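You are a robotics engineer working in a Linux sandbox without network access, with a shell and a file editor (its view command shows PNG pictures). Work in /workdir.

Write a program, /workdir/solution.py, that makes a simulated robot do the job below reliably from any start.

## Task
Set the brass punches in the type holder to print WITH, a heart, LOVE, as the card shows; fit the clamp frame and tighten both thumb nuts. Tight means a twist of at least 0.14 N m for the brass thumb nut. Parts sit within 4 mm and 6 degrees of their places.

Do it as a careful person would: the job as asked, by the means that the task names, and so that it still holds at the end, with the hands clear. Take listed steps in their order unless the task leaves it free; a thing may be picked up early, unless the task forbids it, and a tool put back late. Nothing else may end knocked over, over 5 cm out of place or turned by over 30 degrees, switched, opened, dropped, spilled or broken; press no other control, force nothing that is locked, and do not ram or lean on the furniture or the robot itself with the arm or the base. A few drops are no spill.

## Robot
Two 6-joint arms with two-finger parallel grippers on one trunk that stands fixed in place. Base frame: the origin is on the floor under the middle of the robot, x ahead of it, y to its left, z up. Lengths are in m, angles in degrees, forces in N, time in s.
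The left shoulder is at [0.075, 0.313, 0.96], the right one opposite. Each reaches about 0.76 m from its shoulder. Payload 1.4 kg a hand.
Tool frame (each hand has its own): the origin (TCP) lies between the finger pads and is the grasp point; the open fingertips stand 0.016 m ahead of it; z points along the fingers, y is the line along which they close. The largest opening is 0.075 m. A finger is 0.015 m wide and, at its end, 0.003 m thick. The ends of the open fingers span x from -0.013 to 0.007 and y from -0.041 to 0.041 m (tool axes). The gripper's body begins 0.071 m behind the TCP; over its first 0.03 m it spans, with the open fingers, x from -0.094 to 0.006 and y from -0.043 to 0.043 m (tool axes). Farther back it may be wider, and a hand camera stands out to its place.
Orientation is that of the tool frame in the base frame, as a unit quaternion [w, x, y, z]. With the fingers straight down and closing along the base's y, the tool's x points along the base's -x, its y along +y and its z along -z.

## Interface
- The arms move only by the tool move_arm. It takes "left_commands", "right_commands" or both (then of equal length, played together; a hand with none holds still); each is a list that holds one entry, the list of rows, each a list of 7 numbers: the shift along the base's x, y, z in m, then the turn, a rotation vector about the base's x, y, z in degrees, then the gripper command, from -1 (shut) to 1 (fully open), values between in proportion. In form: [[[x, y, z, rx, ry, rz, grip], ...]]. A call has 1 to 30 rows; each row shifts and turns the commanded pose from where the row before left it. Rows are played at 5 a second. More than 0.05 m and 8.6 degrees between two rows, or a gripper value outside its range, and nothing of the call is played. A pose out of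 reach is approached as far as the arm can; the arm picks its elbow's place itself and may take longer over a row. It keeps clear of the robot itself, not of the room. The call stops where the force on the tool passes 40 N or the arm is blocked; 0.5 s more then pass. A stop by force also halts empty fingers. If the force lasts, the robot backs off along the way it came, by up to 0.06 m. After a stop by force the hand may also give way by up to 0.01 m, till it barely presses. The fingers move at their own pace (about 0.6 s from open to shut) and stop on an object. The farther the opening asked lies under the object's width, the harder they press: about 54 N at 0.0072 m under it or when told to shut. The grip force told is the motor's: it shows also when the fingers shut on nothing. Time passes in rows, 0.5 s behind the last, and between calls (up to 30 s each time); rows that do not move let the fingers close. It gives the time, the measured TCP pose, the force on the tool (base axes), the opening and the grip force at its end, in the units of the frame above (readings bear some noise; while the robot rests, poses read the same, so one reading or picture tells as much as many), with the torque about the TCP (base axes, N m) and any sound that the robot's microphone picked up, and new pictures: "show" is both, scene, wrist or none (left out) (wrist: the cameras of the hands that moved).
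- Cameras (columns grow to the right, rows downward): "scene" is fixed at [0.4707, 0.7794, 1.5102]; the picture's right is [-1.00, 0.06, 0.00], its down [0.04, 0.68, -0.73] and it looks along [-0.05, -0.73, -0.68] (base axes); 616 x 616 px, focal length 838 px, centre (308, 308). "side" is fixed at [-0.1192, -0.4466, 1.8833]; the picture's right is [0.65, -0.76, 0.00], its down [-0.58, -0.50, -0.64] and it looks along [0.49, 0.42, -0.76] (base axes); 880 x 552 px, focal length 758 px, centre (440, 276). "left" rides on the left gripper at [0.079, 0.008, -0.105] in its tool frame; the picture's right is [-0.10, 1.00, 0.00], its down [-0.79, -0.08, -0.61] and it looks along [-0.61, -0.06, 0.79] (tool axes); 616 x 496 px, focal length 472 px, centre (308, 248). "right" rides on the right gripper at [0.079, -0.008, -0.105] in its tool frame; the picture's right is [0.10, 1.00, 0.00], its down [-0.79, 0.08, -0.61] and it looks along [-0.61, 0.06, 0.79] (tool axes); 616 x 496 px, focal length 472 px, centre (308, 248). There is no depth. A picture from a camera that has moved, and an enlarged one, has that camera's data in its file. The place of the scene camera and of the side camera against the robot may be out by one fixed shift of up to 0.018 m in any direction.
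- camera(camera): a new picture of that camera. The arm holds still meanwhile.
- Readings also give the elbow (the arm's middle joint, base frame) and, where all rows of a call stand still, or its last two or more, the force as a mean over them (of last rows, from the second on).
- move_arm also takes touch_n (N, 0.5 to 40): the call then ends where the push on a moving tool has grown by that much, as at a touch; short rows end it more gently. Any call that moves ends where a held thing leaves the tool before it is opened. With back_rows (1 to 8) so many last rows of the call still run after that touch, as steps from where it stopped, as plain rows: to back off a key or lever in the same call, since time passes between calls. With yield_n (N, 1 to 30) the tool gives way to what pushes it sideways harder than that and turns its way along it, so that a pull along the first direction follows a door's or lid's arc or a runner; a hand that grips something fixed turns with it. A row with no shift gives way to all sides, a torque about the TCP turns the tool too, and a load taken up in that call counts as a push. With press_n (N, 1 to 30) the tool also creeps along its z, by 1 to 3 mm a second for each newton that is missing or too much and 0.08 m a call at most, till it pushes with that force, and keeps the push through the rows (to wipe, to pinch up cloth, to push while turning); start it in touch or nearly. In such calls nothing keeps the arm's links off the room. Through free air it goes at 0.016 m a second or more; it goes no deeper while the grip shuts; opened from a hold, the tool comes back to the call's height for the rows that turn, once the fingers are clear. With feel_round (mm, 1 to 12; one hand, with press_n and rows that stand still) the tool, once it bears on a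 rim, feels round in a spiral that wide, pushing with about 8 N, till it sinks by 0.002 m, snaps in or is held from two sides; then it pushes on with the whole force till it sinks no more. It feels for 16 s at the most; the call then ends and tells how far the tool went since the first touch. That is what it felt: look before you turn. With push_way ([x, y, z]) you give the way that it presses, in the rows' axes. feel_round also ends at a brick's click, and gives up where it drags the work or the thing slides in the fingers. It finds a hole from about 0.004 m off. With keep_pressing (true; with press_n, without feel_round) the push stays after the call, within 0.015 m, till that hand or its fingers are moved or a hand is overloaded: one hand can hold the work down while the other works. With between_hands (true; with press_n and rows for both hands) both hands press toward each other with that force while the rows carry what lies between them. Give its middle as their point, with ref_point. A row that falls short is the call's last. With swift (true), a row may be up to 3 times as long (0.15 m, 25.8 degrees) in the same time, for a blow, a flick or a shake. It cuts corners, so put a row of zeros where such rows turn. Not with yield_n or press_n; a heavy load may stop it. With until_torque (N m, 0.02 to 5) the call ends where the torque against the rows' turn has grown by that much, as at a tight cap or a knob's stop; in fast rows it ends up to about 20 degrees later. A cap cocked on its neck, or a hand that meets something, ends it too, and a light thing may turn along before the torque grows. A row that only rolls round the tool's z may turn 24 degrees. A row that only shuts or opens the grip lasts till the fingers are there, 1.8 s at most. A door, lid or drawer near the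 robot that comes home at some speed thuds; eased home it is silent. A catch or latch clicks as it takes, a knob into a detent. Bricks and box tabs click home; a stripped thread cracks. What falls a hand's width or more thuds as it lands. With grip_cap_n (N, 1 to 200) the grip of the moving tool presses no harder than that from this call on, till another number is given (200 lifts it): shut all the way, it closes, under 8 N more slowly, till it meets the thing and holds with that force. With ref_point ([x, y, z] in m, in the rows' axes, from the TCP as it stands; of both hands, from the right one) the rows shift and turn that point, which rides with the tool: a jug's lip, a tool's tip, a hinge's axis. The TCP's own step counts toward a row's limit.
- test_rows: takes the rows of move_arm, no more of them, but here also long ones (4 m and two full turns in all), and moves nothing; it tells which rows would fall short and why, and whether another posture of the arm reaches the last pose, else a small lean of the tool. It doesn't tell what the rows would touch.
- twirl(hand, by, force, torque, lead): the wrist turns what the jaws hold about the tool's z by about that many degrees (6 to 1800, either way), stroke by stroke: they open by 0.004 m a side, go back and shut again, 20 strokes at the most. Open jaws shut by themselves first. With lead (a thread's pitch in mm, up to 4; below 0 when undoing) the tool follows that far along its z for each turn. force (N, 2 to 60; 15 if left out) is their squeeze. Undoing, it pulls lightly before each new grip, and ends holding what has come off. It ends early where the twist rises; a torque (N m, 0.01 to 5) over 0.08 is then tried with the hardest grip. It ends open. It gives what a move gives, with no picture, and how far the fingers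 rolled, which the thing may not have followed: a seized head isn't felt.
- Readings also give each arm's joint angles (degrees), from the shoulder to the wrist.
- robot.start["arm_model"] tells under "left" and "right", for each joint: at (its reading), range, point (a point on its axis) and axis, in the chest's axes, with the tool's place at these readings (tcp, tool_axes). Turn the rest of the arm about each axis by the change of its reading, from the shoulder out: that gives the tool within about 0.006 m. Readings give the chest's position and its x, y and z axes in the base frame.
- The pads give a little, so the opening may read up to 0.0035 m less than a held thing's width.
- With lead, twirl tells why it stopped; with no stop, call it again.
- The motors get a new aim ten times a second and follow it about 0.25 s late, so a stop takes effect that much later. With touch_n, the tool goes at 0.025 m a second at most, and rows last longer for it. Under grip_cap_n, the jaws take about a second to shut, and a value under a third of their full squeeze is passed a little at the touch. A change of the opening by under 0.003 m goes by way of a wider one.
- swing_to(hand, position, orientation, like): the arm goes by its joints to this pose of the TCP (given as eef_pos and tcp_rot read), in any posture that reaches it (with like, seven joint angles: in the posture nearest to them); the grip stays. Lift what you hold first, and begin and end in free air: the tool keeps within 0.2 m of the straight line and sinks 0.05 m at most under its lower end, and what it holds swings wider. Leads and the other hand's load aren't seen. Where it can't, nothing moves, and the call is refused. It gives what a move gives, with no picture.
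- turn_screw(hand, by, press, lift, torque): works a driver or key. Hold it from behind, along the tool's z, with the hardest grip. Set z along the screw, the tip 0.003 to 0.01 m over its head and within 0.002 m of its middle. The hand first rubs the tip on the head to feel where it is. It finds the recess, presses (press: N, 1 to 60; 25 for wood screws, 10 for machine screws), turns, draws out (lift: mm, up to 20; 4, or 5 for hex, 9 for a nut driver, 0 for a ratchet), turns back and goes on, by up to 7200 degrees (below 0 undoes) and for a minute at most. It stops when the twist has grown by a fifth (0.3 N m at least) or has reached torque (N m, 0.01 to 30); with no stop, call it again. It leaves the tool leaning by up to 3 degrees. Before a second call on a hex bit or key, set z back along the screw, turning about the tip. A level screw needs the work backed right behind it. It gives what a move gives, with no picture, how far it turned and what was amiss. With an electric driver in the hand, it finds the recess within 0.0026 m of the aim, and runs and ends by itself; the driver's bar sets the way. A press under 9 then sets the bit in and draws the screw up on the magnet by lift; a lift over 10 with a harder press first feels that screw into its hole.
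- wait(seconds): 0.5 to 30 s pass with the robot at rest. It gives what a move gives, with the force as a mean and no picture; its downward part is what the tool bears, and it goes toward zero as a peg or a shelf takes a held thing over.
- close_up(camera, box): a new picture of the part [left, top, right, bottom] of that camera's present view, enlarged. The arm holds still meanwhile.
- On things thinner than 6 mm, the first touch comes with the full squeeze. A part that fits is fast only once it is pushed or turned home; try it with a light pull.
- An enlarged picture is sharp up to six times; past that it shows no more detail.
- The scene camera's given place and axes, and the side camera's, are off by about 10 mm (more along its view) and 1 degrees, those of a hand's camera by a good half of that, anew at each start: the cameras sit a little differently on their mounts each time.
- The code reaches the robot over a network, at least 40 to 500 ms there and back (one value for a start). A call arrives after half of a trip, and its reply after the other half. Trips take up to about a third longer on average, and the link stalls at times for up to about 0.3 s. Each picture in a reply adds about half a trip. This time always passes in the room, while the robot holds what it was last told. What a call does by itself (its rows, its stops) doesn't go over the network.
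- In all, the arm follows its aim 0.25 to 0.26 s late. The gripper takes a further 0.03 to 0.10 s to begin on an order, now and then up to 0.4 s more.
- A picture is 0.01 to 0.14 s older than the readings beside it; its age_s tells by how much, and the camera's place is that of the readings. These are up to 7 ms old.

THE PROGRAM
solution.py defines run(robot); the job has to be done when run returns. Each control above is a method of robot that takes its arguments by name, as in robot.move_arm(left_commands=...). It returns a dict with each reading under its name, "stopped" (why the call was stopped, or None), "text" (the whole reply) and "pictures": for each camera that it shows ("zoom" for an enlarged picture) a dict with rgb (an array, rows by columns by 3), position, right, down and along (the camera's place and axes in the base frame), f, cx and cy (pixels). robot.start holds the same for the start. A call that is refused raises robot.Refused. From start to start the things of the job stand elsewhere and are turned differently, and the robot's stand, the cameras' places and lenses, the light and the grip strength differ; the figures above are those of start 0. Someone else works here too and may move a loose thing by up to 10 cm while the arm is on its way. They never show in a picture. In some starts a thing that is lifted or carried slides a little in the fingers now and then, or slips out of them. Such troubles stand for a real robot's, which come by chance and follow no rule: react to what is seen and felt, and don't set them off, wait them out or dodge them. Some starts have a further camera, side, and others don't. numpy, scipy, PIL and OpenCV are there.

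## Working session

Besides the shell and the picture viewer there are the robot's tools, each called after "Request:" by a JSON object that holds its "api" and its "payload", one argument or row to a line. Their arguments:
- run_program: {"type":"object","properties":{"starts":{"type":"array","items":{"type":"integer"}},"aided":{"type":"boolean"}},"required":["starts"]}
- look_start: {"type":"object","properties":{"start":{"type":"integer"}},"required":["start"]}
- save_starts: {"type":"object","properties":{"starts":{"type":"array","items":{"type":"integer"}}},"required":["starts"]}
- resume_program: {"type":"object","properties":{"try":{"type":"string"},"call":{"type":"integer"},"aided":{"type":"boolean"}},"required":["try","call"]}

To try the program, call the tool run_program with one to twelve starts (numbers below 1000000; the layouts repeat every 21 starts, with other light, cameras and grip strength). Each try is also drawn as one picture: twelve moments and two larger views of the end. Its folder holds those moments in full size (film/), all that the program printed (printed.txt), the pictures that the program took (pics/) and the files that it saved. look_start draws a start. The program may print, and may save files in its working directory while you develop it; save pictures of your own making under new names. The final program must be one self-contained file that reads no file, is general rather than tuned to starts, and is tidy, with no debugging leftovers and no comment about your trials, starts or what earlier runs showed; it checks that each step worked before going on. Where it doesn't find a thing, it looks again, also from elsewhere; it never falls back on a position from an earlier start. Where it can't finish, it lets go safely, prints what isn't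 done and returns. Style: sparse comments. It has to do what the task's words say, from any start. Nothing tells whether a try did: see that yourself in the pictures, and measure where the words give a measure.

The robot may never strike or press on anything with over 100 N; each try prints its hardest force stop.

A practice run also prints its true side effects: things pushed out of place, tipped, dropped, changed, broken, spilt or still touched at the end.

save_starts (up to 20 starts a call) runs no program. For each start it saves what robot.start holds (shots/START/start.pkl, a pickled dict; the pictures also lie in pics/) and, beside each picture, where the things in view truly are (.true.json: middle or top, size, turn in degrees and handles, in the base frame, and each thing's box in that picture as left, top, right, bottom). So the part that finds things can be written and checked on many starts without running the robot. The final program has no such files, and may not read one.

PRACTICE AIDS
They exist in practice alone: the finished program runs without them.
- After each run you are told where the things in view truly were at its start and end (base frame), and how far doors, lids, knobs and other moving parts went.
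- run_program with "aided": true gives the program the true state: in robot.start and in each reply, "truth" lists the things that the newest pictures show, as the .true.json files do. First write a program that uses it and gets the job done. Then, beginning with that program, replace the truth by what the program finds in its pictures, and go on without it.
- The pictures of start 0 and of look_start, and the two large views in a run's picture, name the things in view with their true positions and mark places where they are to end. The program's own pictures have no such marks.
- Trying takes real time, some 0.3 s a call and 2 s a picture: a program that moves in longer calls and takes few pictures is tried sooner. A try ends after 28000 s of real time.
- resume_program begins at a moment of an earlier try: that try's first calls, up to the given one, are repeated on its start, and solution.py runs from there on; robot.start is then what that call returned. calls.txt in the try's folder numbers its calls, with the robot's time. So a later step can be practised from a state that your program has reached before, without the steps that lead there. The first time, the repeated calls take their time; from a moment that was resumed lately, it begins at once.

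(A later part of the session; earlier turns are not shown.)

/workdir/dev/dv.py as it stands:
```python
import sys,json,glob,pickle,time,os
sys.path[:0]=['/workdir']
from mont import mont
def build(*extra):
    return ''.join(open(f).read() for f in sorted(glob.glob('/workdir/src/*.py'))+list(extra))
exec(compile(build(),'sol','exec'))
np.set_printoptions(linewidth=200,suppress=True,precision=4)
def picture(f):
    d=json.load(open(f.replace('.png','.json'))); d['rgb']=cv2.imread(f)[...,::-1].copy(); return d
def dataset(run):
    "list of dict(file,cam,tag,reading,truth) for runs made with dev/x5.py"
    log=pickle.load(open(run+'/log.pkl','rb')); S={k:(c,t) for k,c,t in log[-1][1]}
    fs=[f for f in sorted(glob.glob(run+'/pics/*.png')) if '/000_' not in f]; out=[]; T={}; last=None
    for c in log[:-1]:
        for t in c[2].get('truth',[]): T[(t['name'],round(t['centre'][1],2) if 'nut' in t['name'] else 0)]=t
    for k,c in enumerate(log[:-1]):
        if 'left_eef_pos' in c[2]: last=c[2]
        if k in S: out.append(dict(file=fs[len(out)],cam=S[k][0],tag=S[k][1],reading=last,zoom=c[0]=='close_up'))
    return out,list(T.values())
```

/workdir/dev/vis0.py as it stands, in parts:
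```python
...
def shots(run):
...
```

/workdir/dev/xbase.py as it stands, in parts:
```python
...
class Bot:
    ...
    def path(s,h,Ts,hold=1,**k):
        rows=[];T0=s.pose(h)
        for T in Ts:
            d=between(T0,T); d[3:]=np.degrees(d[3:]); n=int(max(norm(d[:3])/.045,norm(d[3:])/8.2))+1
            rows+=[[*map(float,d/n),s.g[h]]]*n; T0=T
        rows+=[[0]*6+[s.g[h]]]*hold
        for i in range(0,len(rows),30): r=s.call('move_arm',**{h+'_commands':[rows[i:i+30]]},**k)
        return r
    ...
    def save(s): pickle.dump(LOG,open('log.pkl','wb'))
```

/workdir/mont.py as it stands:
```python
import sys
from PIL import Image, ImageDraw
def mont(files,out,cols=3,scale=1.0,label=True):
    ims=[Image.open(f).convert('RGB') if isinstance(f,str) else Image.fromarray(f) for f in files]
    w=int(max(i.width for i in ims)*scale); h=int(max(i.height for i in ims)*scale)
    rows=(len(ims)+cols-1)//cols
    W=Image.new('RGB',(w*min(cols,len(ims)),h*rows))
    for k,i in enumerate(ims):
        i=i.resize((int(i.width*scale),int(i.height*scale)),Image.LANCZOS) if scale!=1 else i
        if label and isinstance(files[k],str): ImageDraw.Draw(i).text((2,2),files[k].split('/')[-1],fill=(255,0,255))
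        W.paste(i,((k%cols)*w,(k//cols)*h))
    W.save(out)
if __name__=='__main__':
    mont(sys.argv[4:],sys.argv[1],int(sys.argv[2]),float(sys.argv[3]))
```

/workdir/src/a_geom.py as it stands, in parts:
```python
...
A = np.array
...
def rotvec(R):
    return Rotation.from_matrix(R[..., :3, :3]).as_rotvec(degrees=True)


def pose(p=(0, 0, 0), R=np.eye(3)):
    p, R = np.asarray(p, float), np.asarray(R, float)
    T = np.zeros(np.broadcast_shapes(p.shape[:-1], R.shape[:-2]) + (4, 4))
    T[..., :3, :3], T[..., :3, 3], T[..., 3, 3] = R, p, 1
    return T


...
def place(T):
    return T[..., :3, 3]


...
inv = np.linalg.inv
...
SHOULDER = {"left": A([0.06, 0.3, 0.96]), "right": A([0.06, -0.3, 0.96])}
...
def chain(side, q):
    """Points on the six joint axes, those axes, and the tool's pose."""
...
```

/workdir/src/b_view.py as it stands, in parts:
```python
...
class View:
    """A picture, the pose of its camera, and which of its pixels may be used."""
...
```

View /workdir/v/a.png

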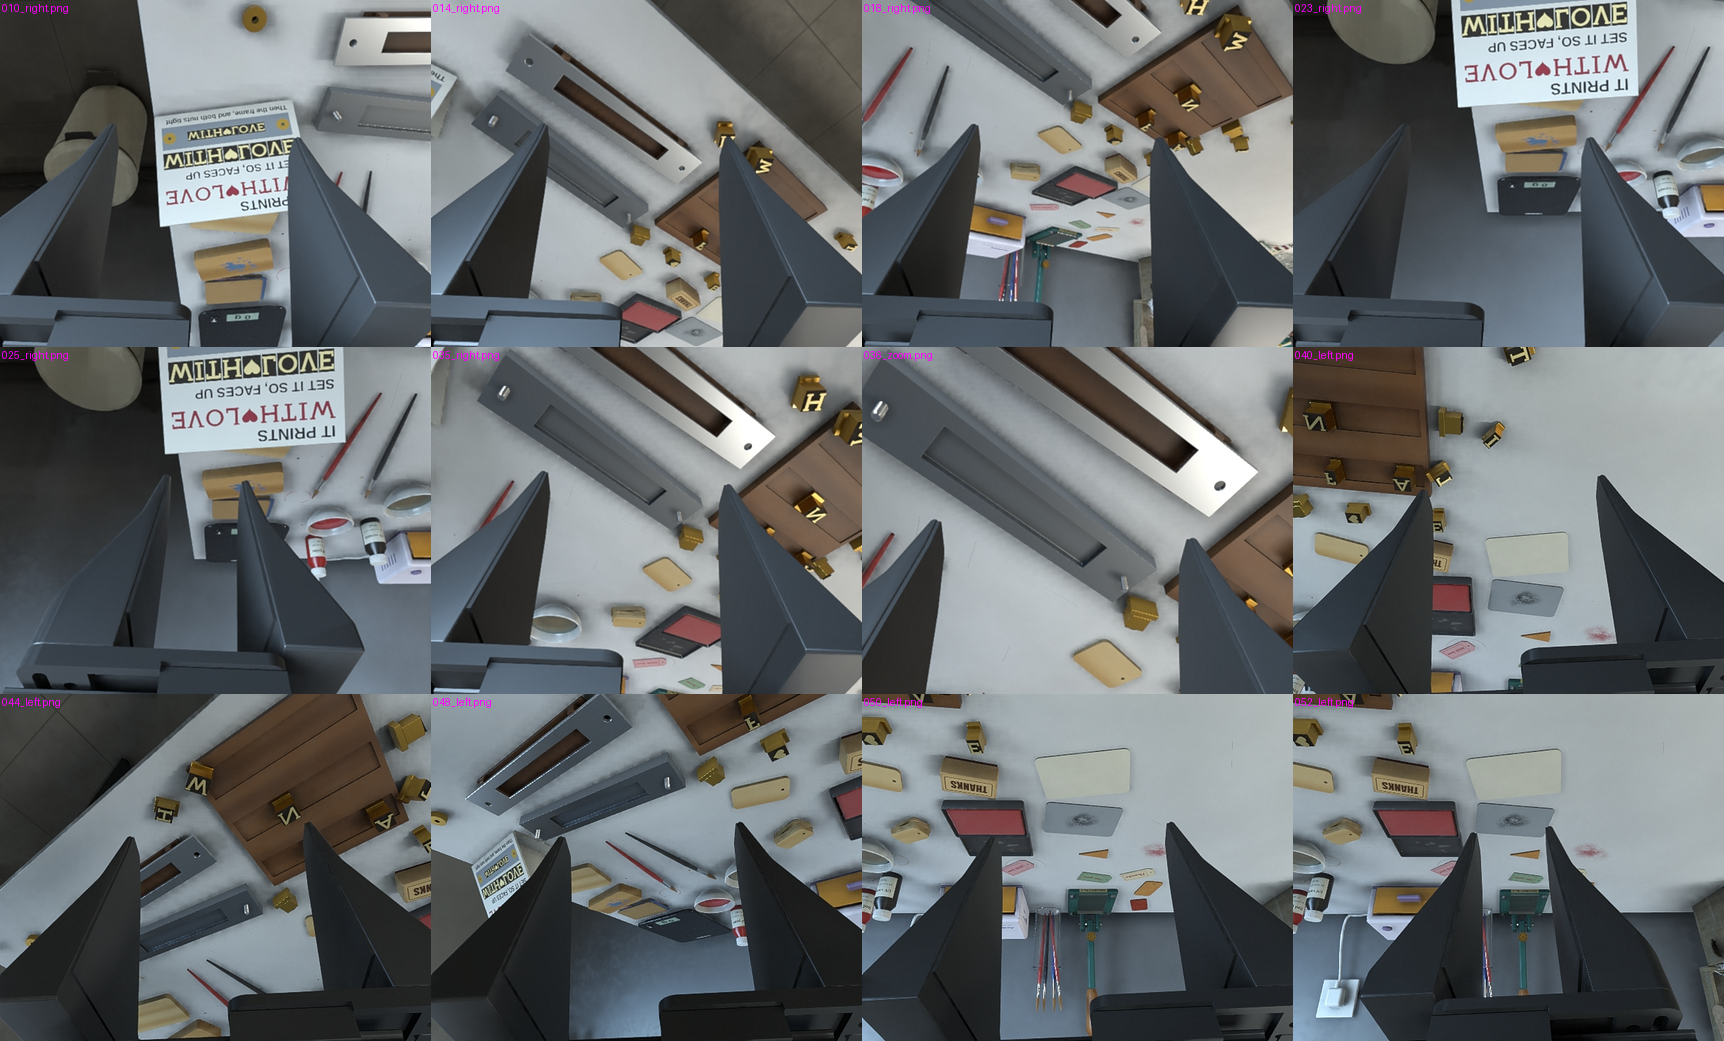

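Request:
{"api": "run_program", "payload": {
  "starts": [0,2,4,7,10,15,17,19],
  "aided": true
}}

```text
start 0: the program ran to its end; ended at 49 s after 56 calls; force stops 0; side effects: none; picture: runs/011_start0/film.png
truly, at the start (base frame, m): type holder middle [0.653, -0.032, 0.775], turned -92.0 degrees; letter w punch middle [0.486, 0.035, 0.772], turned 25.0 degrees; letter i punch middle [0.543, 0.3, 0.764], turned 102.0 degrees; letter t punch middle [0.46, 0.216, 0.772], turned -91.0 degrees; letter h punch middle [0.495, 0.157, 0.783], turned 78.0 degrees; heart punch middle [0.686, 0.246, 0.772], turned -48.0 degrees; letter l punch middle [0.533, 0.344, 0.772], turned -162.0 degrees; letter o punch middle [0.682, 0.143, 0.772], turned -15.0 degrees; letter v punch middle [0.614, 0.34, 0.772], turned 82.0 degrees; letter e punch middle [0.451, 0.236, 0.766], turned -117.0 degrees; clamp frame middle [0.56, -0.036, 0.774], turned -94.0 degrees; brass thumb nut middle [0.492, -0.052, 0.765], turned 175.0 degrees; brass thumb nut middle [0.489, -0.164, 0.765], turned -24.0 degrees; frame rest middle [0.56, -0.036, 0.766], turned -94.0 degrees; setting card middle [0.634, -0.247, 0.815], turned -95.0 degrees; letter n punch middle [0.568, 0.181, 0.78], turned -90.0 degrees
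truly, at the end (base frame, m): type holder middle [0.653, -0.032, 0.775], turned -92.0 degrees; letter w punch middle [0.486, 0.035, 0.772], turned 25.0 degrees; letter i punch middle [0.543, 0.3, 0.764], turned 102.0 degrees; letter t punch middle [0.46, 0.216, 0.772], turned -91.0 degrees; letter h punch middle [0.495, 0.157, 0.783], turned 78.0 degrees; heart punch middle [0.686, 0.246, 0.772], turned -48.0 degrees; letter l punch middle [0.533, 0.344, 0.772], turned -162.0 degrees; letter o punch middle [0.682, 0.143, 0.772], turned -15.0 degrees; letter v punch middle [0.614, 0.34, 0.772], turned 82.0 degrees; letter e punch middle [0.451, 0.236, 0.766], turned -117.0 degrees; clamp frame middle [0.56, -0.036, 0.774], turned -94.0 degrees; brass thumb nut middle [0.492, -0.052, 0.765], turned 175.0 degrees; brass thumb nut middle [0.489, -0.164, 0.765], turned -24.0 degrees; type board middle [0.568, 0.2, 0.765], turned -90.0 degrees; letter n punch middle [0.568, 0.181, 0.78], turned -90.0 degrees; setting card middle [0.634, -0.247, 0.815], turned -95.0 degrees

start 2: the program ran to its end; ended at 64 s after 55 calls; force stops 0; side effects: none; picture: runs/011_start2/film.png
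truly, at the start (base frame, m): type holder middle [0.568, -0.078, 0.775], turned -93.0 degrees; letter w punch middle [0.5, 0.245, 0.777], turned -153.0 degrees; letter i punch middle [0.516, 0.334, 0.772], turned 45.0 degrees; letter t punch middle [0.489, 0.135, 0.783], turned -179.0 degrees; letter h punch middle [0.434, 0.197, 0.783], turned -153.0 degrees; heart punch middle [0.43, 0.013, 0.772], turned 26.0 degrees; letter l punch middle [0.546, 0.069, 0.783], turned 61.0 degrees; letter o punch middle [0.637, -0.003, 0.772], turned 1.0 degrees; letter v punch middle [0.417, -0.04, 0.772], turned 120.0 degrees; letter e punch middle [0.596, 0.288, 0.772], turned -70.0 degrees; clamp frame middle [0.49, -0.078, 0.774], turned -94.0 degrees; brass thumb nut middle [0.421, -0.101, 0.765], turned -101.0 degrees; brass thumb nut middle [0.498, -0.24, 0.765], turned -164.0 degrees; frame rest middle [0.49, -0.078, 0.766], turned -94.0 degrees; setting card middle [0.582, -0.286, 0.815], turned -89.0 degrees; letter n punch middle [0.522, 0.129, 0.78], turned -90.0 degrees
truly, at the end (base frame, m): type holder middle [0.568, -0.078, 0.775], turned -93.0 degrees; letter w punch middle [0.5, 0.245, 0.777], turned -153.0 degrees; letter i punch middle [0.516, 0.334, 0.772], turned 45.0 degrees; letter t punch middle [0.489, 0.135, 0.783], turned -179.0 degrees; letter h punch middle [0.434, 0.197, 0.783], turned -153.0 degrees; heart punch middle [0.43, 0.013, 0.772], turned 26.0 degrees; letter l punch middle [0.546, 0.069, 0.783], turned 61.0 degrees; letter o punch middle [0.637, -0.003, 0.772], turned 1.0 degrees; letter v punch middle [0.417, -0.04, 0.772], turned 120.0 degrees; letter e punch middle [0.596, 0.288, 0.772], turned -70.0 degrees; clamp frame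 middle [0.49, -0.078, 0.774], turned -94.0 degrees; brass thumb nut middle [0.421, -0.101, 0.765], turned -101.0 degrees; brass thumb nut middle [0.498, -0.24, 0.765], turned -164.0 degrees; setting card middle [0.582, -0.286, 0.815], turned -89.0 degrees; type board middle [0.522, 0.148, 0.765], turned -90.0 degrees; letter a punch middle [0.584, 0.204, 0.78], turned -90.0 degrees

start 4: the program ran to its end; ended at 48 s after 56 calls; force stops 0; side effects: none; picture: runs/011_start4/film.png
truly, at the start (base frame, m): type holder middle [0.546, -0.178, 0.775], turned -92.0 degrees; letter w punch middle [0.527, 0.233, 0.772], turned -75.0 degrees; letter i punch middle [0.488, 0.07, 0.783], turned -166.0 degrees; letter t punch middle [0.372, -0.16, 0.772], turned -25.0 degrees; letter h punch middle [0.394, 0.055, 0.783], turned -94.0 degrees; heart punch middle [0.368, 0.175, 0.772], turned -171.0 degrees; letter l punch middle [0.364, 0.224, 0.772], turned -164.0 degrees; letter o punch middle [0.364, -0.08, 0.772], turned -24.0 degrees; letter v punch middle [0.588, 0.04, 0.772], turned -51.0 degrees; letter e punch middle [0.365, -0.031, 0.777], turned 102.0 degrees; clamp frame middle [0.44, -0.173, 0.774], turned -81.0 degrees; brass thumb nut middle [0.377, -0.357, 0.765], turned -102.0 degrees; brass thumb nut middle [0.458, -0.328, 0.765], turned 176.0 degrees; frame rest middle [0.44, -0.173, 0.766], turned -81.0 degrees; setting card middle [0.544, -0.391, 0.815], turned -88.0 degrees; letter n punch middle [0.468, 0.031, 0.78], turned -90.0 degrees
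truly, at the end (base frame, m): type holder middle [0.546, -0.178, 0.775], turned -92.0 degrees; letter w punch middle [0.527, 0.233, 0.772], turned -75.0 degrees; letter i punch middle [0.488, 0.07, 0.783], turned -166.0 degrees; letter t punch middle [0.372, -0.16, 0.772], turned -25.0 degrees; letter h punch middle [0.394, 0.055, 0.783], turned -94.0 degrees; heart punch middle [0.368, 0.175, 0.772], turned -171.0 degrees; letter l punch middle [0.364, 0.224, 0.772], turned -164.0 degrees; letter o punch middle [0.364, -0.08, 0.772], turned -24.0 degrees; letter v punch middle [0.588, 0.04, 0.772], turned -51.0 degrees; letter e punch middle [0.365, -0.031, 0.777], turned 102.0 degrees; clamp frame middle [0.44, -0.173, 0.774], turned -81.0 degrees; brass thumb nut middle [0.377, -0.357, 0.765], turned -102.0 degrees; brass thumb nut middle [0.458, -0.328, 0.765], turned 176.0 degrees; setting card middle [0.544, -0.391, 0.815], turned -88.0 degrees; frame rest middle [0.44, -0.173, 0.766], turned -81.0 degrees

start 7: the program ran to its end; ended at 89 s after 63 calls; force stops 0; side effects: none; picture: runs/011_start7/film.png
truly, at the start (base frame, m): type holder middle [0.564, -0.137, 0.775], turned -95.0 degrees; letter w punch middle [0.434, 0.075, 0.783], turned -176.0 degrees; letter i punch middle [0.467, 0.213, 0.772], turned 75.0 degrees; letter t punch middle [0.415, -0.041, 0.772], turned -74.0 degrees; letter h punch middle [0.57, -0.003, 0.768], turned 114.0 degrees; heart punch middle [0.627, -0.062, 0.772], turned -153.0 degrees; letter l punch middle [0.416, 0.204, 0.766], turned 94.0 degrees; letter o punch middle [0.447, 0.139, 0.782], turned 54.0 degrees; letter v punch middle [0.607, 0.243, 0.772], turned 33.0 degrees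; letter e punch middle [0.511, 0.245, 0.772], turned -156.0 degrees; clamp frame middle [0.483, -0.123, 0.774], turned -93.0 degrees; brass thumb nut middle [0.416, -0.093, 0.765], turned -24.0 degrees; brass thumb nut middle [0.431, -0.394, 0.765], turned -77.0 degrees; frame rest middle [0.483, -0.123, 0.766], turned -93.0 degrees; setting card middle [0.59, -0.344, 0.815], turned -90.0 degrees; letter n punch middle [0.518, 0.078, 0.78], turned -89.0 degrees
truly, at the end (base frame, m): type holder middle [0.564, -0.137, 0.775], turned -95.0 degrees; letter w punch middle [0.434, 0.075, 0.783], turned -176.0 degrees; letter i punch middle [0.467, 0.213, 0.772], turned 75.0 degrees; letter t punch middle [0.415, -0.041, 0.772], turned -74.0 degrees; letter h punch middle [0.57, -0.003, 0.768], turned 114.0 degrees; heart punch middle [0.627, -0.062, 0.772], turned -153.0 degrees; letter l punch middle [0.416, 0.204, 0.766], turned 94.0 degrees; letter o punch middle [0.447, 0.139, 0.782], turned 54.0 degrees; letter v punch middle [0.607, 0.243, 0.772], turned 33.0 degrees; letter e punch middle [0.511, 0.245, 0.772], turned -156.0 degrees; clamp frame middle [0.483, -0.123, 0.774], turned -93.0 degrees; brass thumb nut middle [0.416, -0.093, 0.765], turned -24.0 degrees; brass thumb nut middle [0.431, -0.394, 0.765], turned -77.0 degrees; setting card middle [0.59, -0.344, 0.815], turned -90.0 degrees; frame rest middle [0.483, -0.123, 0.766], turned -93.0 degrees
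unreachable right [ 37.  74.  14.  75. -25.  52.]
   ## 33 ["right hand out of reach, approached as far as the arm can: row 2 (row 2: the arm can't take that pose from this posture; short by 0.02 m and 0.0 degrees)"]

start 10: the program ran to its end; ended at 59 s after 56 calls; force stops 0; side effects: none; picture: runs/011_start10/film.png
truly, at the start (base frame, m): type holder middle [0.519, -0.069, 0.775], turned -90.0 degrees; letter w punch middle [0.515, 0.3, 0.772], turned 101.0 degrees; letter i punch middle [0.562, 0.288, 0.772], turned -13.0 degrees; letter t punch middle [0.589, -0.02, 0.772], turned -15.0 degrees; letter h punch middle [0.447, 0.089, 0.783], turned 118.0 degrees; heart punch middle [0.354, 0.078, 0.772], turned -128.0 degrees; letter l punch middle [0.426, 0.251, 0.772], turned -169.0 degrees; letter o punch middle [0.342, 0.175, 0.771], turned 88.0 degrees; letter v punch middle [0.407, 0.293, 0.772], turned -93.0 degrees; letter e punch middle [0.467, 0.275, 0.772], turned -49.0 degrees; clamp frame middle [0.442, -0.081, 0.774], turned -91.0 degrees; brass thumb nut middle [0.372, -0.07, 0.765], turned -41.0 degrees; brass thumb nut middle [0.388, -0.27, 0.765], turned 169.0 degrees; frame rest middle [0.442, -0.081, 0.766], turned -91.0 degrees; letter n punch middle [0.468, 0.131, 0.78], turned -90.0 degrees; type board middle [0.468, 0.15, 0.765], turned -90.0 degrees
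truly, at the end (base frame, m): type holder middle [0.519, -0.069, 0.775], turned -90.0 degrees; letter w punch middle [0.515, 0.3, 0.772], turned 101.0 degrees; letter i punch middle [0.562, 0.288, 0.772], turned -13.0 degrees; letter t punch middle [0.589, -0.02, 0.772], turned -15.0 degrees; letter h punch middle [0.447, 0.089, 0.783], turned 118.0 degrees; heart punch middle [0.354, 0.078, 0.772], turned -128.0 degrees; letter l punch middle [0.426, 0.251, 0.772], turned -169.0 degrees; letter o punch middle [0.342, 0.175, 0.771], turned 88.0 degrees; letter v punch middle [0.407, 0.293, 0.772], turned -93.0 degrees; letter e punch middle [0.467, 0.275, 0.772], turned -49.0 degrees; clamp frame middle [0.442, -0.081, 0.774], turned -91.0 degrees; brass thumb nut middle [0.372, -0.07, 0.765], turned -41.0 degrees; brass thumb nut middle [0.388, -0.27, 0.765], turned 169.0 degrees; setting card middle [0.531, -0.293, 0.815], turned -90.0 degrees; letter a punch middle [0.53, 0.207, 0.78], turned -90.0 degrees; type board middle [0.468, 0.15, 0.765], turned -90.0 degrees

start 15: the program ran to its end; ended at 71 s after 68 calls; force stops 0; side effects: none; picture: runs/011_start15/film.png
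truly, at the start (base frame, m): type holder middle [0.567, -0.125, 0.775], turned -94.0 degrees; letter w punch middle [0.4, 0.16, 0.771], turned -15.0 degrees; letter i punch middle [0.458, 0.25, 0.772], turned -108.0 degrees; letter t punch middle [0.417, 0.001, 0.772], turned 35.0 degrees; letter h punch middle [0.633, 0.034, 0.772], turned -74.0 degrees; heart punch middle [0.416, 0.083, 0.778], turned -114.0 degrees; letter l punch middle [0.42, -0.045, 0.772], turned -137.0 degrees; letter o punch middle [0.527, 0.262, 0.772], turned -15.0 degrees; letter v punch middle [0.569, 0.211, 0.772], turned 12.0 degrees; letter e punch middle [0.416, 0.198, 0.766], turned -56.0 degrees; clamp frame middle [0.482, -0.115, 0.774], turned -88.0 degrees; brass thumb nut middle [0.478, -0.357, 0.765], turned 80.0 degrees; brass thumb nut middle [0.421, -0.242, 0.765], turned 38.0 degrees; frame rest middle [0.482, -0.115, 0.766], turned -88.0 degrees; letter n punch middle [0.518, 0.081, 0.78], turned -90.0 degrees; type board middle [0.518, 0.1, 0.765], turned -90.0 degrees
truly, at the end (base frame, m): type holder middle [0.567, -0.125, 0.775], turned -94.0 degrees; letter w punch middle [0.4, 0.16, 0.771], turned -15.0 degrees; letter i punch middle [0.458, 0.25, 0.772], turned -108.0 degrees; letter t punch middle [0.417, 0.001, 0.772], turned 35.0 degrees; letter h punch middle [0.633, 0.034, 0.772], turned -74.0 degrees; heart punch middle [0.416, 0.083, 0.778], turned -114.0 degrees; letter l punch middle [0.42, -0.045, 0.772], turned -137.0 degrees; letter o punch middle [0.527, 0.262, 0.772], turned -15.0 degrees; letter v punch middle [0.569, 0.211, 0.772], turned 12.0 degrees; letter e punch middle [0.416, 0.198, 0.766], turned -56.0 degrees; clamp frame middle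 [0.482, -0.115, 0.774], turned -88.0 degrees; brass thumb nut middle [0.478, -0.357, 0.765], turned 80.0 degrees; brass thumb nut middle [0.421, -0.242, 0.765], turned 38.0 degrees; setting card middle [0.596, -0.349, 0.815], turned -92.0 degrees; frame rest middle [0.482, -0.115, 0.766], turned -88.0 degrees

start 17: the program ran to its end; ended at 53 s after 49 calls; force stops 0; side effects: none; picture: runs/011_start17/film.png
truly, at the start (base frame, m): type holder middle [0.639, -0.186, 0.775], turned -86.0 degrees; letter w punch middle [0.47, 0.175, 0.772], turned 164.0 degrees; letter i punch middle [0.461, -0.118, 0.772], turned -138.0 degrees; letter t punch middle [0.551, 0.155, 0.772], turned 157.0 degrees; letter h punch middle [0.603, 0.204, 0.772], turned -121.0 degrees; heart punch middle [0.467, -0.066, 0.772], turned -79.0 degrees; letter l punch middle [0.455, 0.068, 0.772], turned 179.0 degrees; letter o punch middle [0.686, 0.085, 0.772], turned -32.0 degrees; letter v punch middle [0.451, -0.012, 0.767], turned 91.0 degrees; letter e punch middle [0.63, 0.069, 0.78], turned -90.0 degrees; clamp frame middle [0.537, -0.169, 0.774], turned -96.0 degrees; brass thumb nut middle [0.506, -0.334, 0.765], turned 8.0 degrees; brass thumb nut middle [0.475, -0.425, 0.765], turned -144.0 degrees; frame rest middle [0.537, -0.169, 0.766], turned -96.0 degrees; letter n punch middle [0.568, 0.031, 0.78], turned -90.0 degrees; setting card middle [0.623, -0.399, 0.815], turned -92.0 degrees
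truly, at the end (base frame, m): type holder middle [0.639, -0.186, 0.775], turned -86.0 degrees; letter w punch middle [0.47, 0.175, 0.772], turned 164.0 degrees; letter i punch middle [0.461, -0.118, 0.772], turned -138.0 degrees; letter t punch middle [0.551, 0.155, 0.772], turned 157.0 degrees; letter h punch middle [0.603, 0.204, 0.772], turned -121.0 degrees; heart punch middle [0.467, -0.066, 0.772], turned -79.0 degrees; letter l punch middle [0.455, 0.068, 0.772], turned 179.0 degrees; letter o punch middle [0.686, 0.085, 0.772], turned -32.0 degrees; letter v punch middle [0.451, -0.012, 0.767], turned 91.0 degrees; letter e punch middle [0.63, 0.069, 0.78], turned -90.0 degrees; clamp frame middle [0.537, -0.169, 0.774], turned -96.0 degrees; brass thumb nut middle [0.506, -0.334, 0.765], turned 8.0 degrees; brass thumb nut middle [0.475, -0.425, 0.765], turned -144.0 degrees; setting card middle [0.623, -0.399, 0.815], turned -92.0 degrees; frame rest middle [0.537, -0.169, 0.766], turned -96.0 degrees

start 19: the program ran to its end; ended at 63 s after 60 calls; force stops 0; side effects: none; picture: runs/011_start19/film.png
truly, at the start (base frame, m): type holder middle [0.53, -0.022, 0.775], turned -90.0 degrees; letter w punch middle [0.581, 0.015, 0.772], turned 93.0 degrees; letter i punch middle [0.37, 0.332, 0.772], turned 63.0 degrees; letter t punch middle [0.481, 0.056, 0.772], turned -142.0 degrees; letter h punch middle [0.48, -0.031, 0.772], turned 173.0 degrees; heart punch middle [0.604, 0.115, 0.768], turned -175.0 degrees; letter l punch middle [0.384, 0.245, 0.777], turned 53.0 degrees; letter o punch middle [0.488, 0.246, 0.78], turned 162.0 degrees; letter v punch middle [0.372, 0.064, 0.772], turned 78.0 degrees;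 letter e punch middle [0.369, 0.01, 0.772], turned 41.0 degrees; clamp frame middle [0.43, -0.022, 0.774], turned -90.0 degrees; brass thumb nut middle [0.343, -0.04, 0.765], turned 54.0 degrees; brass thumb nut middle [0.422, -0.217, 0.765], turned 26.0 degrees; letter n punch middle [0.481, 0.184, 0.78], turned -98.0 degrees; frame rest middle [0.43, -0.022, 0.766], turned -90.0 degrees; type board middle [0.483, 0.203, 0.765], turned -98.0 degrees
truly, at the end (base frame, m): type holder middle [0.53, -0.022, 0.775], turned -90.0 degrees; letter w punch middle [0.581, 0.015, 0.772], turned 93.0 degrees; letter i punch middle [0.37, 0.332, 0.772], turned 63.0 degrees; letter t punch middle [0.481, 0.056, 0.772], turned -142.0 degrees; letter h punch middle [0.48, -0.031, 0.772], turned 173.0 degrees; heart punch middle [0.604, 0.115, 0.768], turned -175.0 degrees; letter l punch middle [0.384, 0.245, 0.777], turned 53.0 degrees; letter o punch middle [0.488, 0.246, 0.78], turned 162.0 degrees; letter v punch middle [0.372, 0.064, 0.772], turned 78.0 degrees; letter e punch middle [0.369, 0.01, 0.772], turned 41.0 degrees; clamp frame middle [0.43, -0.022, 0.774], turned -90.0 degrees; brass thumb nut middle [0.343, -0.04, 0.765], turned 54.0 degrees; brass thumb nut middle [0.422, -0.217, 0.765], turned 26.0 degrees; setting card middle [0.5, -0.235, 0.815], turned -95.0 degrees; type board middle [0.483, 0.203, 0.765], turned -98.0 degrees; letter n punch middle [0.481, 0.184, 0.78], turned -98.0 degrees
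unreachable left [-19.  70.  20.  70.   0.  -0.]
```

```bash
cd /workdir; ls runs
```

```text
003_start0
004_start1
005_start1
006_start1
006_start13
006_start8
007_start10
007_start8
008_start14
010_start13
011_start0
011_start10
011_start15
011_start17
011_start19
011_start2
011_start4
011_start7
```

```bash
cd /workdir && python - <<'E'
import sys; sys.path.insert(0,'dev')
from dv import *
ims=[];b=[]
for run in sorted(glob.glob('runs/01[01]_*')):
    D,T=dataset(run)
    for i,d in enumerate(D):
        if 'nut' in d['tag'] and D[i-1]['tag']=='near': ims.append(cv2.imread(d['file'])[90:400,150:460,::-1].copy())
print(len(ims))
fr=[]
import vis0
for run in ('runs/007_start8','runs/007_start10'):
    fr+=[f for f,n,t,c in vis0.shots(run) if n=='clamp frame'][:3]
mont(ims[:6],'v/b.png',6,1); mont(fr,'v/c.png',3,1)
from PIL import Image
a,c=Image.open('v/b.png'),Image.open('v/c.png'); W=Image.new('RGB',(1860,a.height+c.height)); W.paste(a,(0,0)); W.paste(c,(0,a.height)); W.save('v/a.png')
E
```

```text
7
```

View /workdir/v/a.png

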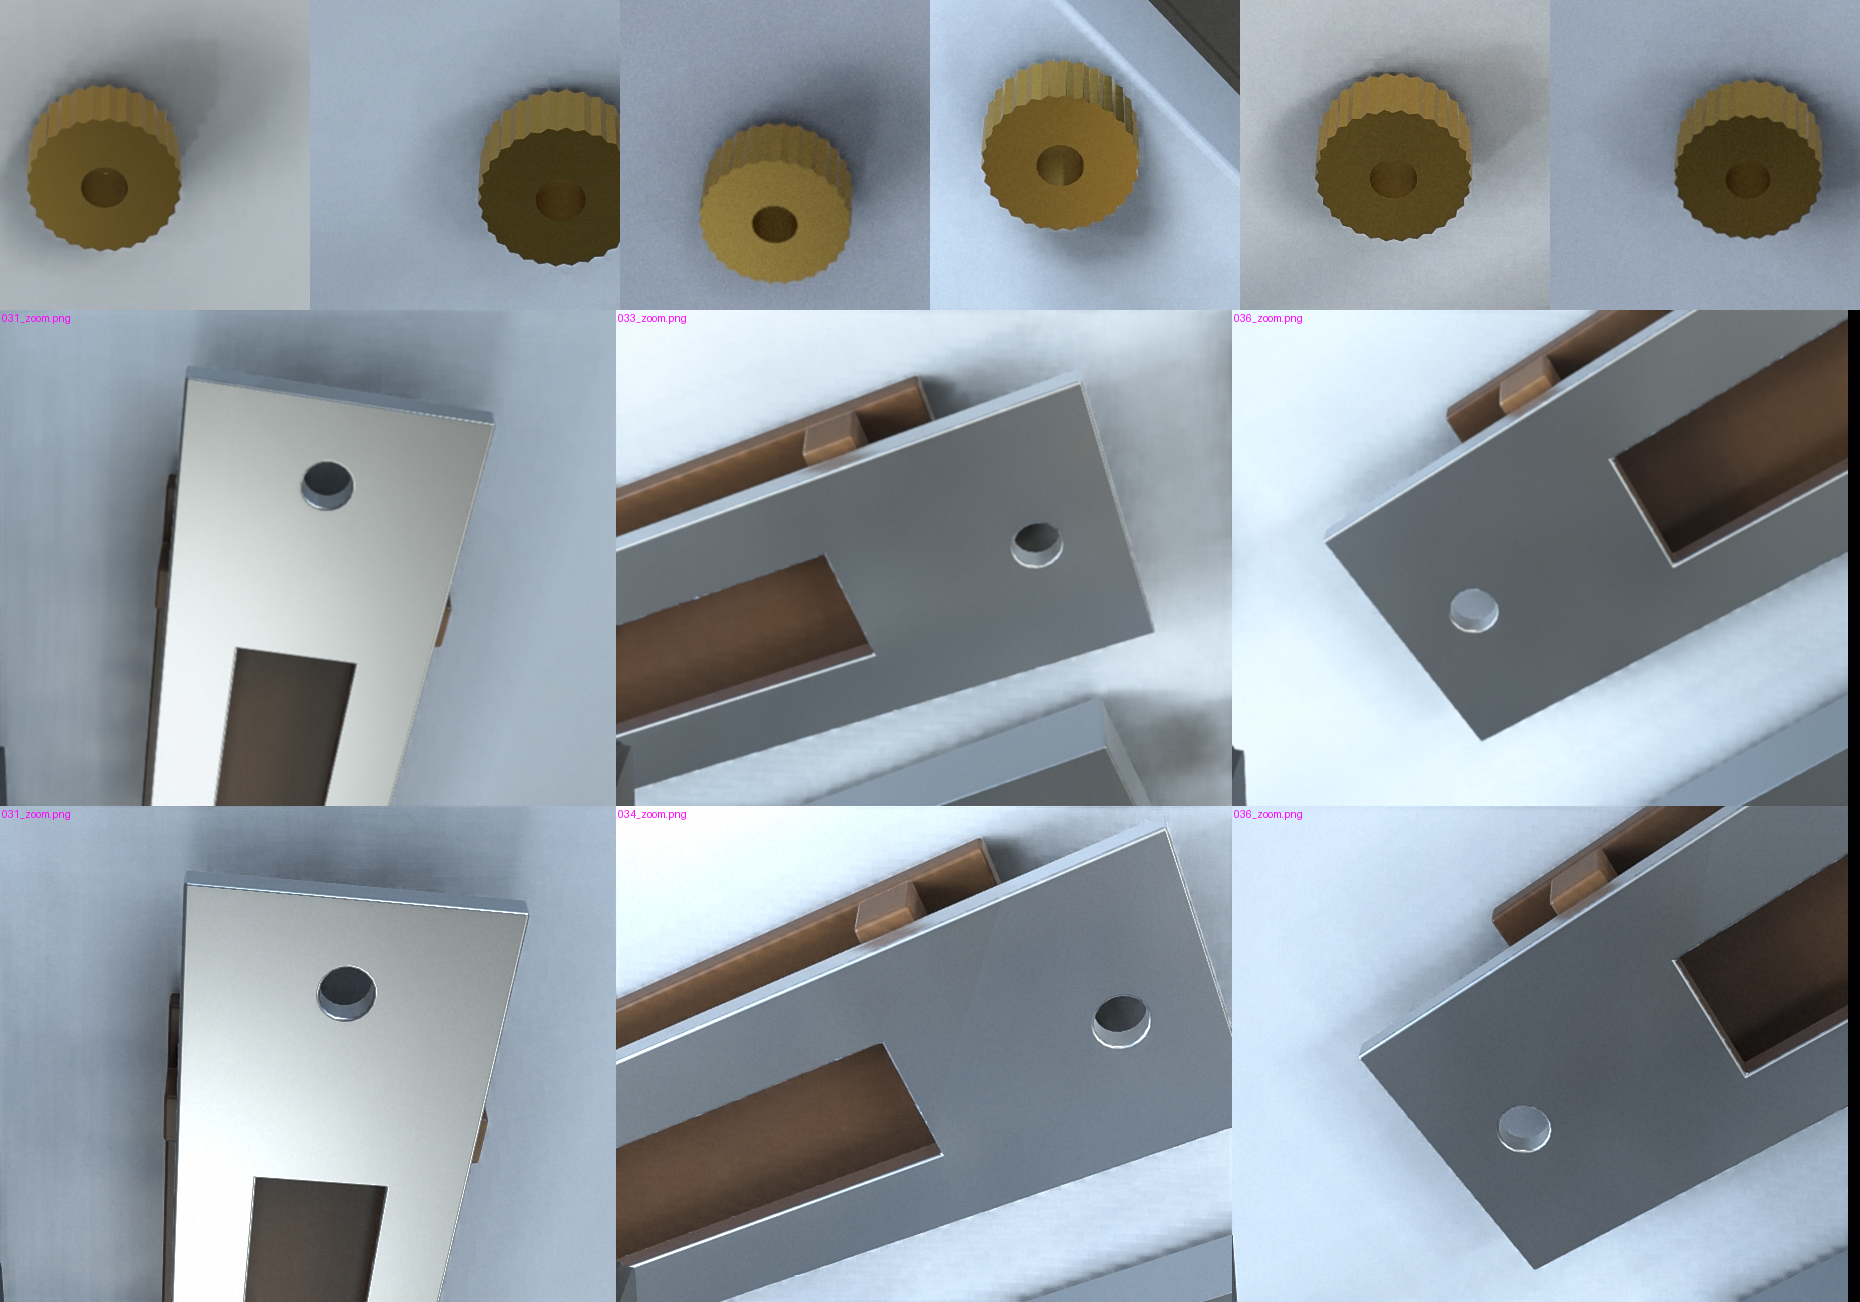

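```bash
cd /workdir && python dev/glyph.py | sed 's/, /,/g'
```

```text
heart [[(45,57),(35,60),(22,58),(11,52),(2,41),(0,40),(-5,46),(-15,55),(-24,59),(-35,60),(-45,57),(-55,50),(-63,39),(-66,24),(-63,12),(-58,2),(-44,-13),(-12,-42),(0,-60),(14,-41),(54,-3),(64,13),(67,25),(64,37),(58,48)]]
t [[(61,71),(-61,70),(-60,32),(-46,32),(-43,49),(-14,49),(-12,47),(-12,-54),(-15,-57),(-31,-58),(-30,-72),(30,-71),(30,-57),(15,-57),(12,-54),(13,47),(15,50),(44,49),(46,33),(60,32)]]
w [[(104,71),(59,71),(59,59),(66,54),(40,-31),(11,44),(-1,43),(-9,45),(-40,-31),(-65,54),(-59,60),(-60,71),(-104,72),(-104,59),(-92,57),(-89,54),(-53,-70),(-29,-70),(0,6),(29,-69),(52,-71),(89,54),(92,57),(104,59)]]
e [[(-55,71),(-57,35),(-55,32),(-42,32),(-39,50),(24,48),(24,12),(-28,11),(-31,-8),(-28,-11),(22,-11),(25,-29),(22,-49),(-39,-49),(-41,-33),(-55,-31),(-57,-70),(58,-71),(59,-58),(48,-54),(49,55),(59,58),(59,70)]]
l [[(54,71),(11,71),(8,69),(8,57),(19,53),(18,-49),(-34,-50),(-36,-33),(-50,-32),(-51,-72),(54,-71),(55,-60),(45,-57),(43,-48),(44,52),(46,55),(55,57)]]
i [[(-31,71),(-32,57),(-12,54),(-12,-54),(-14,-57),(-32,-57),(-33,-71),(32,-72),(32,-58),(15,-57),(12,-54),(12,52),(14,56),(33,57),(33,70)]]
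a [[(88,-56),(75,-54),(16,71),(-8,72),(-69,-54),(-85,-56),(-87,-68),(-84,-71),(-43,-71),(-41,-58),(-44,-54),(-32,-35),(40,-35),(49,-54),(47,-59),(48,-71),(88,-71)],[(3,43),(28,-13),(-23,-12)]]
n [[(-89,71),(-89,58),(-78,57),(-76,54),(-75,-70),(-51,-70),(57,41),(58,-53),(56,-56),(45,-56),(44,-69),(63,-71),(91,-69),(91,-57),(78,-53),(77,71),(53,71),(-55,-40),(-56,54),(-44,58),(-43,71)]]
o [[(-4,72),(-24,68),(-34,64),(-45,58),(-57,47),(-66,35),(-72,23),(-75,11),(-76,-1),(-73,-20),(-68,-32),(-61,-43),(-53,-52),(-40,-61),(-25,-68),(-11,-71),(1,-72),(28,-66),(43,-59),(52,-51),(62,-40),(70,-23),(73,-11),(74,3),(72,19),(67,31),(60,42),(51,52),(42,59),(26,67),(10,71)],[(-2,51),(16,48),(31,38),(41,26),(48,6),(46,-16),(43,-24),(35,-35),(20,-46),(10,-50),(0,-52),(-17,-48),(-33,-39),(-45,-23),(-50,-4),(-48,15),(-43,26),(-37,35),(-29,42),(-15,49)]]
v [[(70,71),(26,70),(25,58),(30,55),(-1,-34),(-31,52),(-27,58),(-27,70),(-71,70),(-72,57),(-56,53),(-12,-72),(12,-70),(56,54),(71,57)]]
h [[(-73,70),(-73,57),(-62,55),(-62,-55),(-72,-58),(-72,-71),(-27,-71),(-27,-58),(-38,-54),(-38,-13),(-34,-11),(39,-12),(40,-55),(30,-58),(29,-70),(74,-71),(75,-58),(65,-57),(64,-53),(64,54),(74,57),(74,71),(29,70),(29,58),(40,54),(40,12),(32,10),(-37,11),(-38,53),(-28,57),(-27,70)]]
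```

View /workdir/v/a.png

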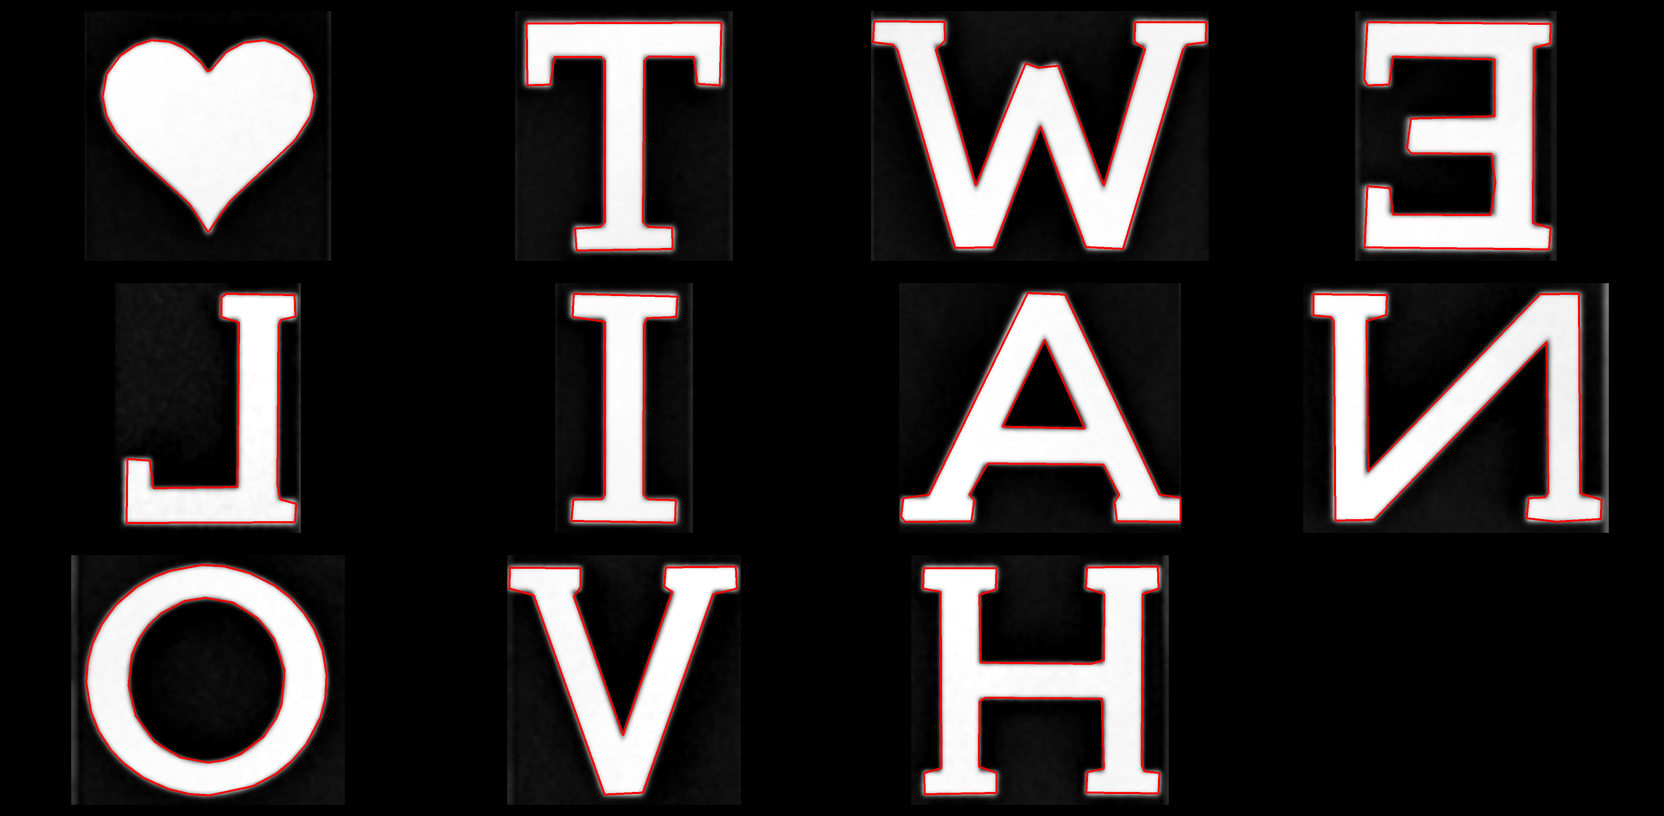

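```bash
cd /workdir && cat > dev/t2.py <<'E'
from dv import *
def rd(r,h):
    w,x,y,z=r[h+'_tcp_rot']; return pose(r[h+'_eef_pos'],Rotation.from_quat([x,y,z,w]).as_matrix())
for run in ('runs/011_start0','runs/011_start15','runs/011_start19'):
  D,T=dataset(run)
  for h in SHOULDER:
    E=[];F=[];s=1 if h=='right' else -1
    for d in D:
        if d['cam']==h and not d['zoom']:
            r=d['reading']; C=View(picture(d['file'])).camera; q=np.delete(r[h+'_joint angles'],2); q=A([s*q[0],q[1],q[2],q[3],s*(90-q[4]),s*q[5]])
            M=inv(rd(r,h))@C; E.append(np.r_[place(M)*1e3,rotvec(M)]); M=inv(chain(h,q)[2])@C; F.append(np.r_[place(M)*1e3,rotvec(M)])
    print(run[-7:],h,len(E),'eef',np.mean(E,0).round(2),np.std(E,0).round(2),' fk',np.mean(F,0).round(2),np.std(F,0).round(2))
print({k:v for k,v in r.items() if k.startswith('right')})
E
python dev/t2.py
```

```text
_start0 left 7 eef [  79.41    7.4  -104.12  -28.43  -31.32   91.75] [0.31 0.22 0.15 0.04 0.06 0.04]  fk [  79.38    7.37 -104.07  -28.45  -31.35   91.73] [0.37 0.18 0.27 0.05 0.06 0.04]
_start0 right 6 eef [  79.61   -7.2  -105.16  -30.56  -27.69   81.1 ] [0.22 0.19 0.22 0.03 0.05 0.04]  fk [  79.65   -7.12 -105.18  -30.58  -27.7    81.06] [0.19 0.24 0.21 0.07 0.04 0.03]
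start15 left 8 eef [  79.06    7.89 -103.76  -28.49  -31.45   91.75] [0.27 0.34 0.23 0.08 0.07 0.06]  fk [  79.14    7.86 -103.77  -28.47  -31.42   91.74] [0.25 0.45 0.15 0.06 0.06 0.02]
start15 right 7 eef [  79.16   -8.43 -105.03  -30.6   -27.78   81.05] [0.42 0.26 0.21 0.09 0.04 0.06]  fk [  79.18   -8.43 -105.13  -30.59  -27.8    81.06] [0.42 0.29 0.15 0.05 0.05 0.05]
start19 left 7 eef [  79.66    8.08 -103.88  -28.5   -31.29   91.82] [0.21 0.26 0.26 0.07 0.05 0.04]  fk [  79.63    8.08 -103.98  -28.53  -31.31   91.83] [0.15 0.18 0.19 0.03 0.07 0.03]
start19 right 7 eef [  78.42   -8.05 -104.71  -30.73  -27.72   81.11] [0.12 0.29 0.16 0.05 0.08 0.03]  fk [  78.43   -7.94 -104.85  -30.69  -27.74   81.11] [0.18 0.16 0.24 0.03 0.05 0.04]
{'right_eef_pos': [0.4281, -0.0588, 0.9441], 'right_tcp_rot': [0.085, -0.288, 0.954, 0.025], 'right_force': [-6.5, -4.9, -2.4], 'right_moment': [-0.03, -0.08, 0.0], 'right_opening': 0.0751, 'right_grip_force': 0.2, 'right_joint angles': [33.3, 40.1, 0.0, 57.7, 72.0, 90.1, -0.3], 'right_elbow': [0.219, -0.196, 1.162], "right joints allow a turn about the tool's z of": [120.0, -120.0]}
```

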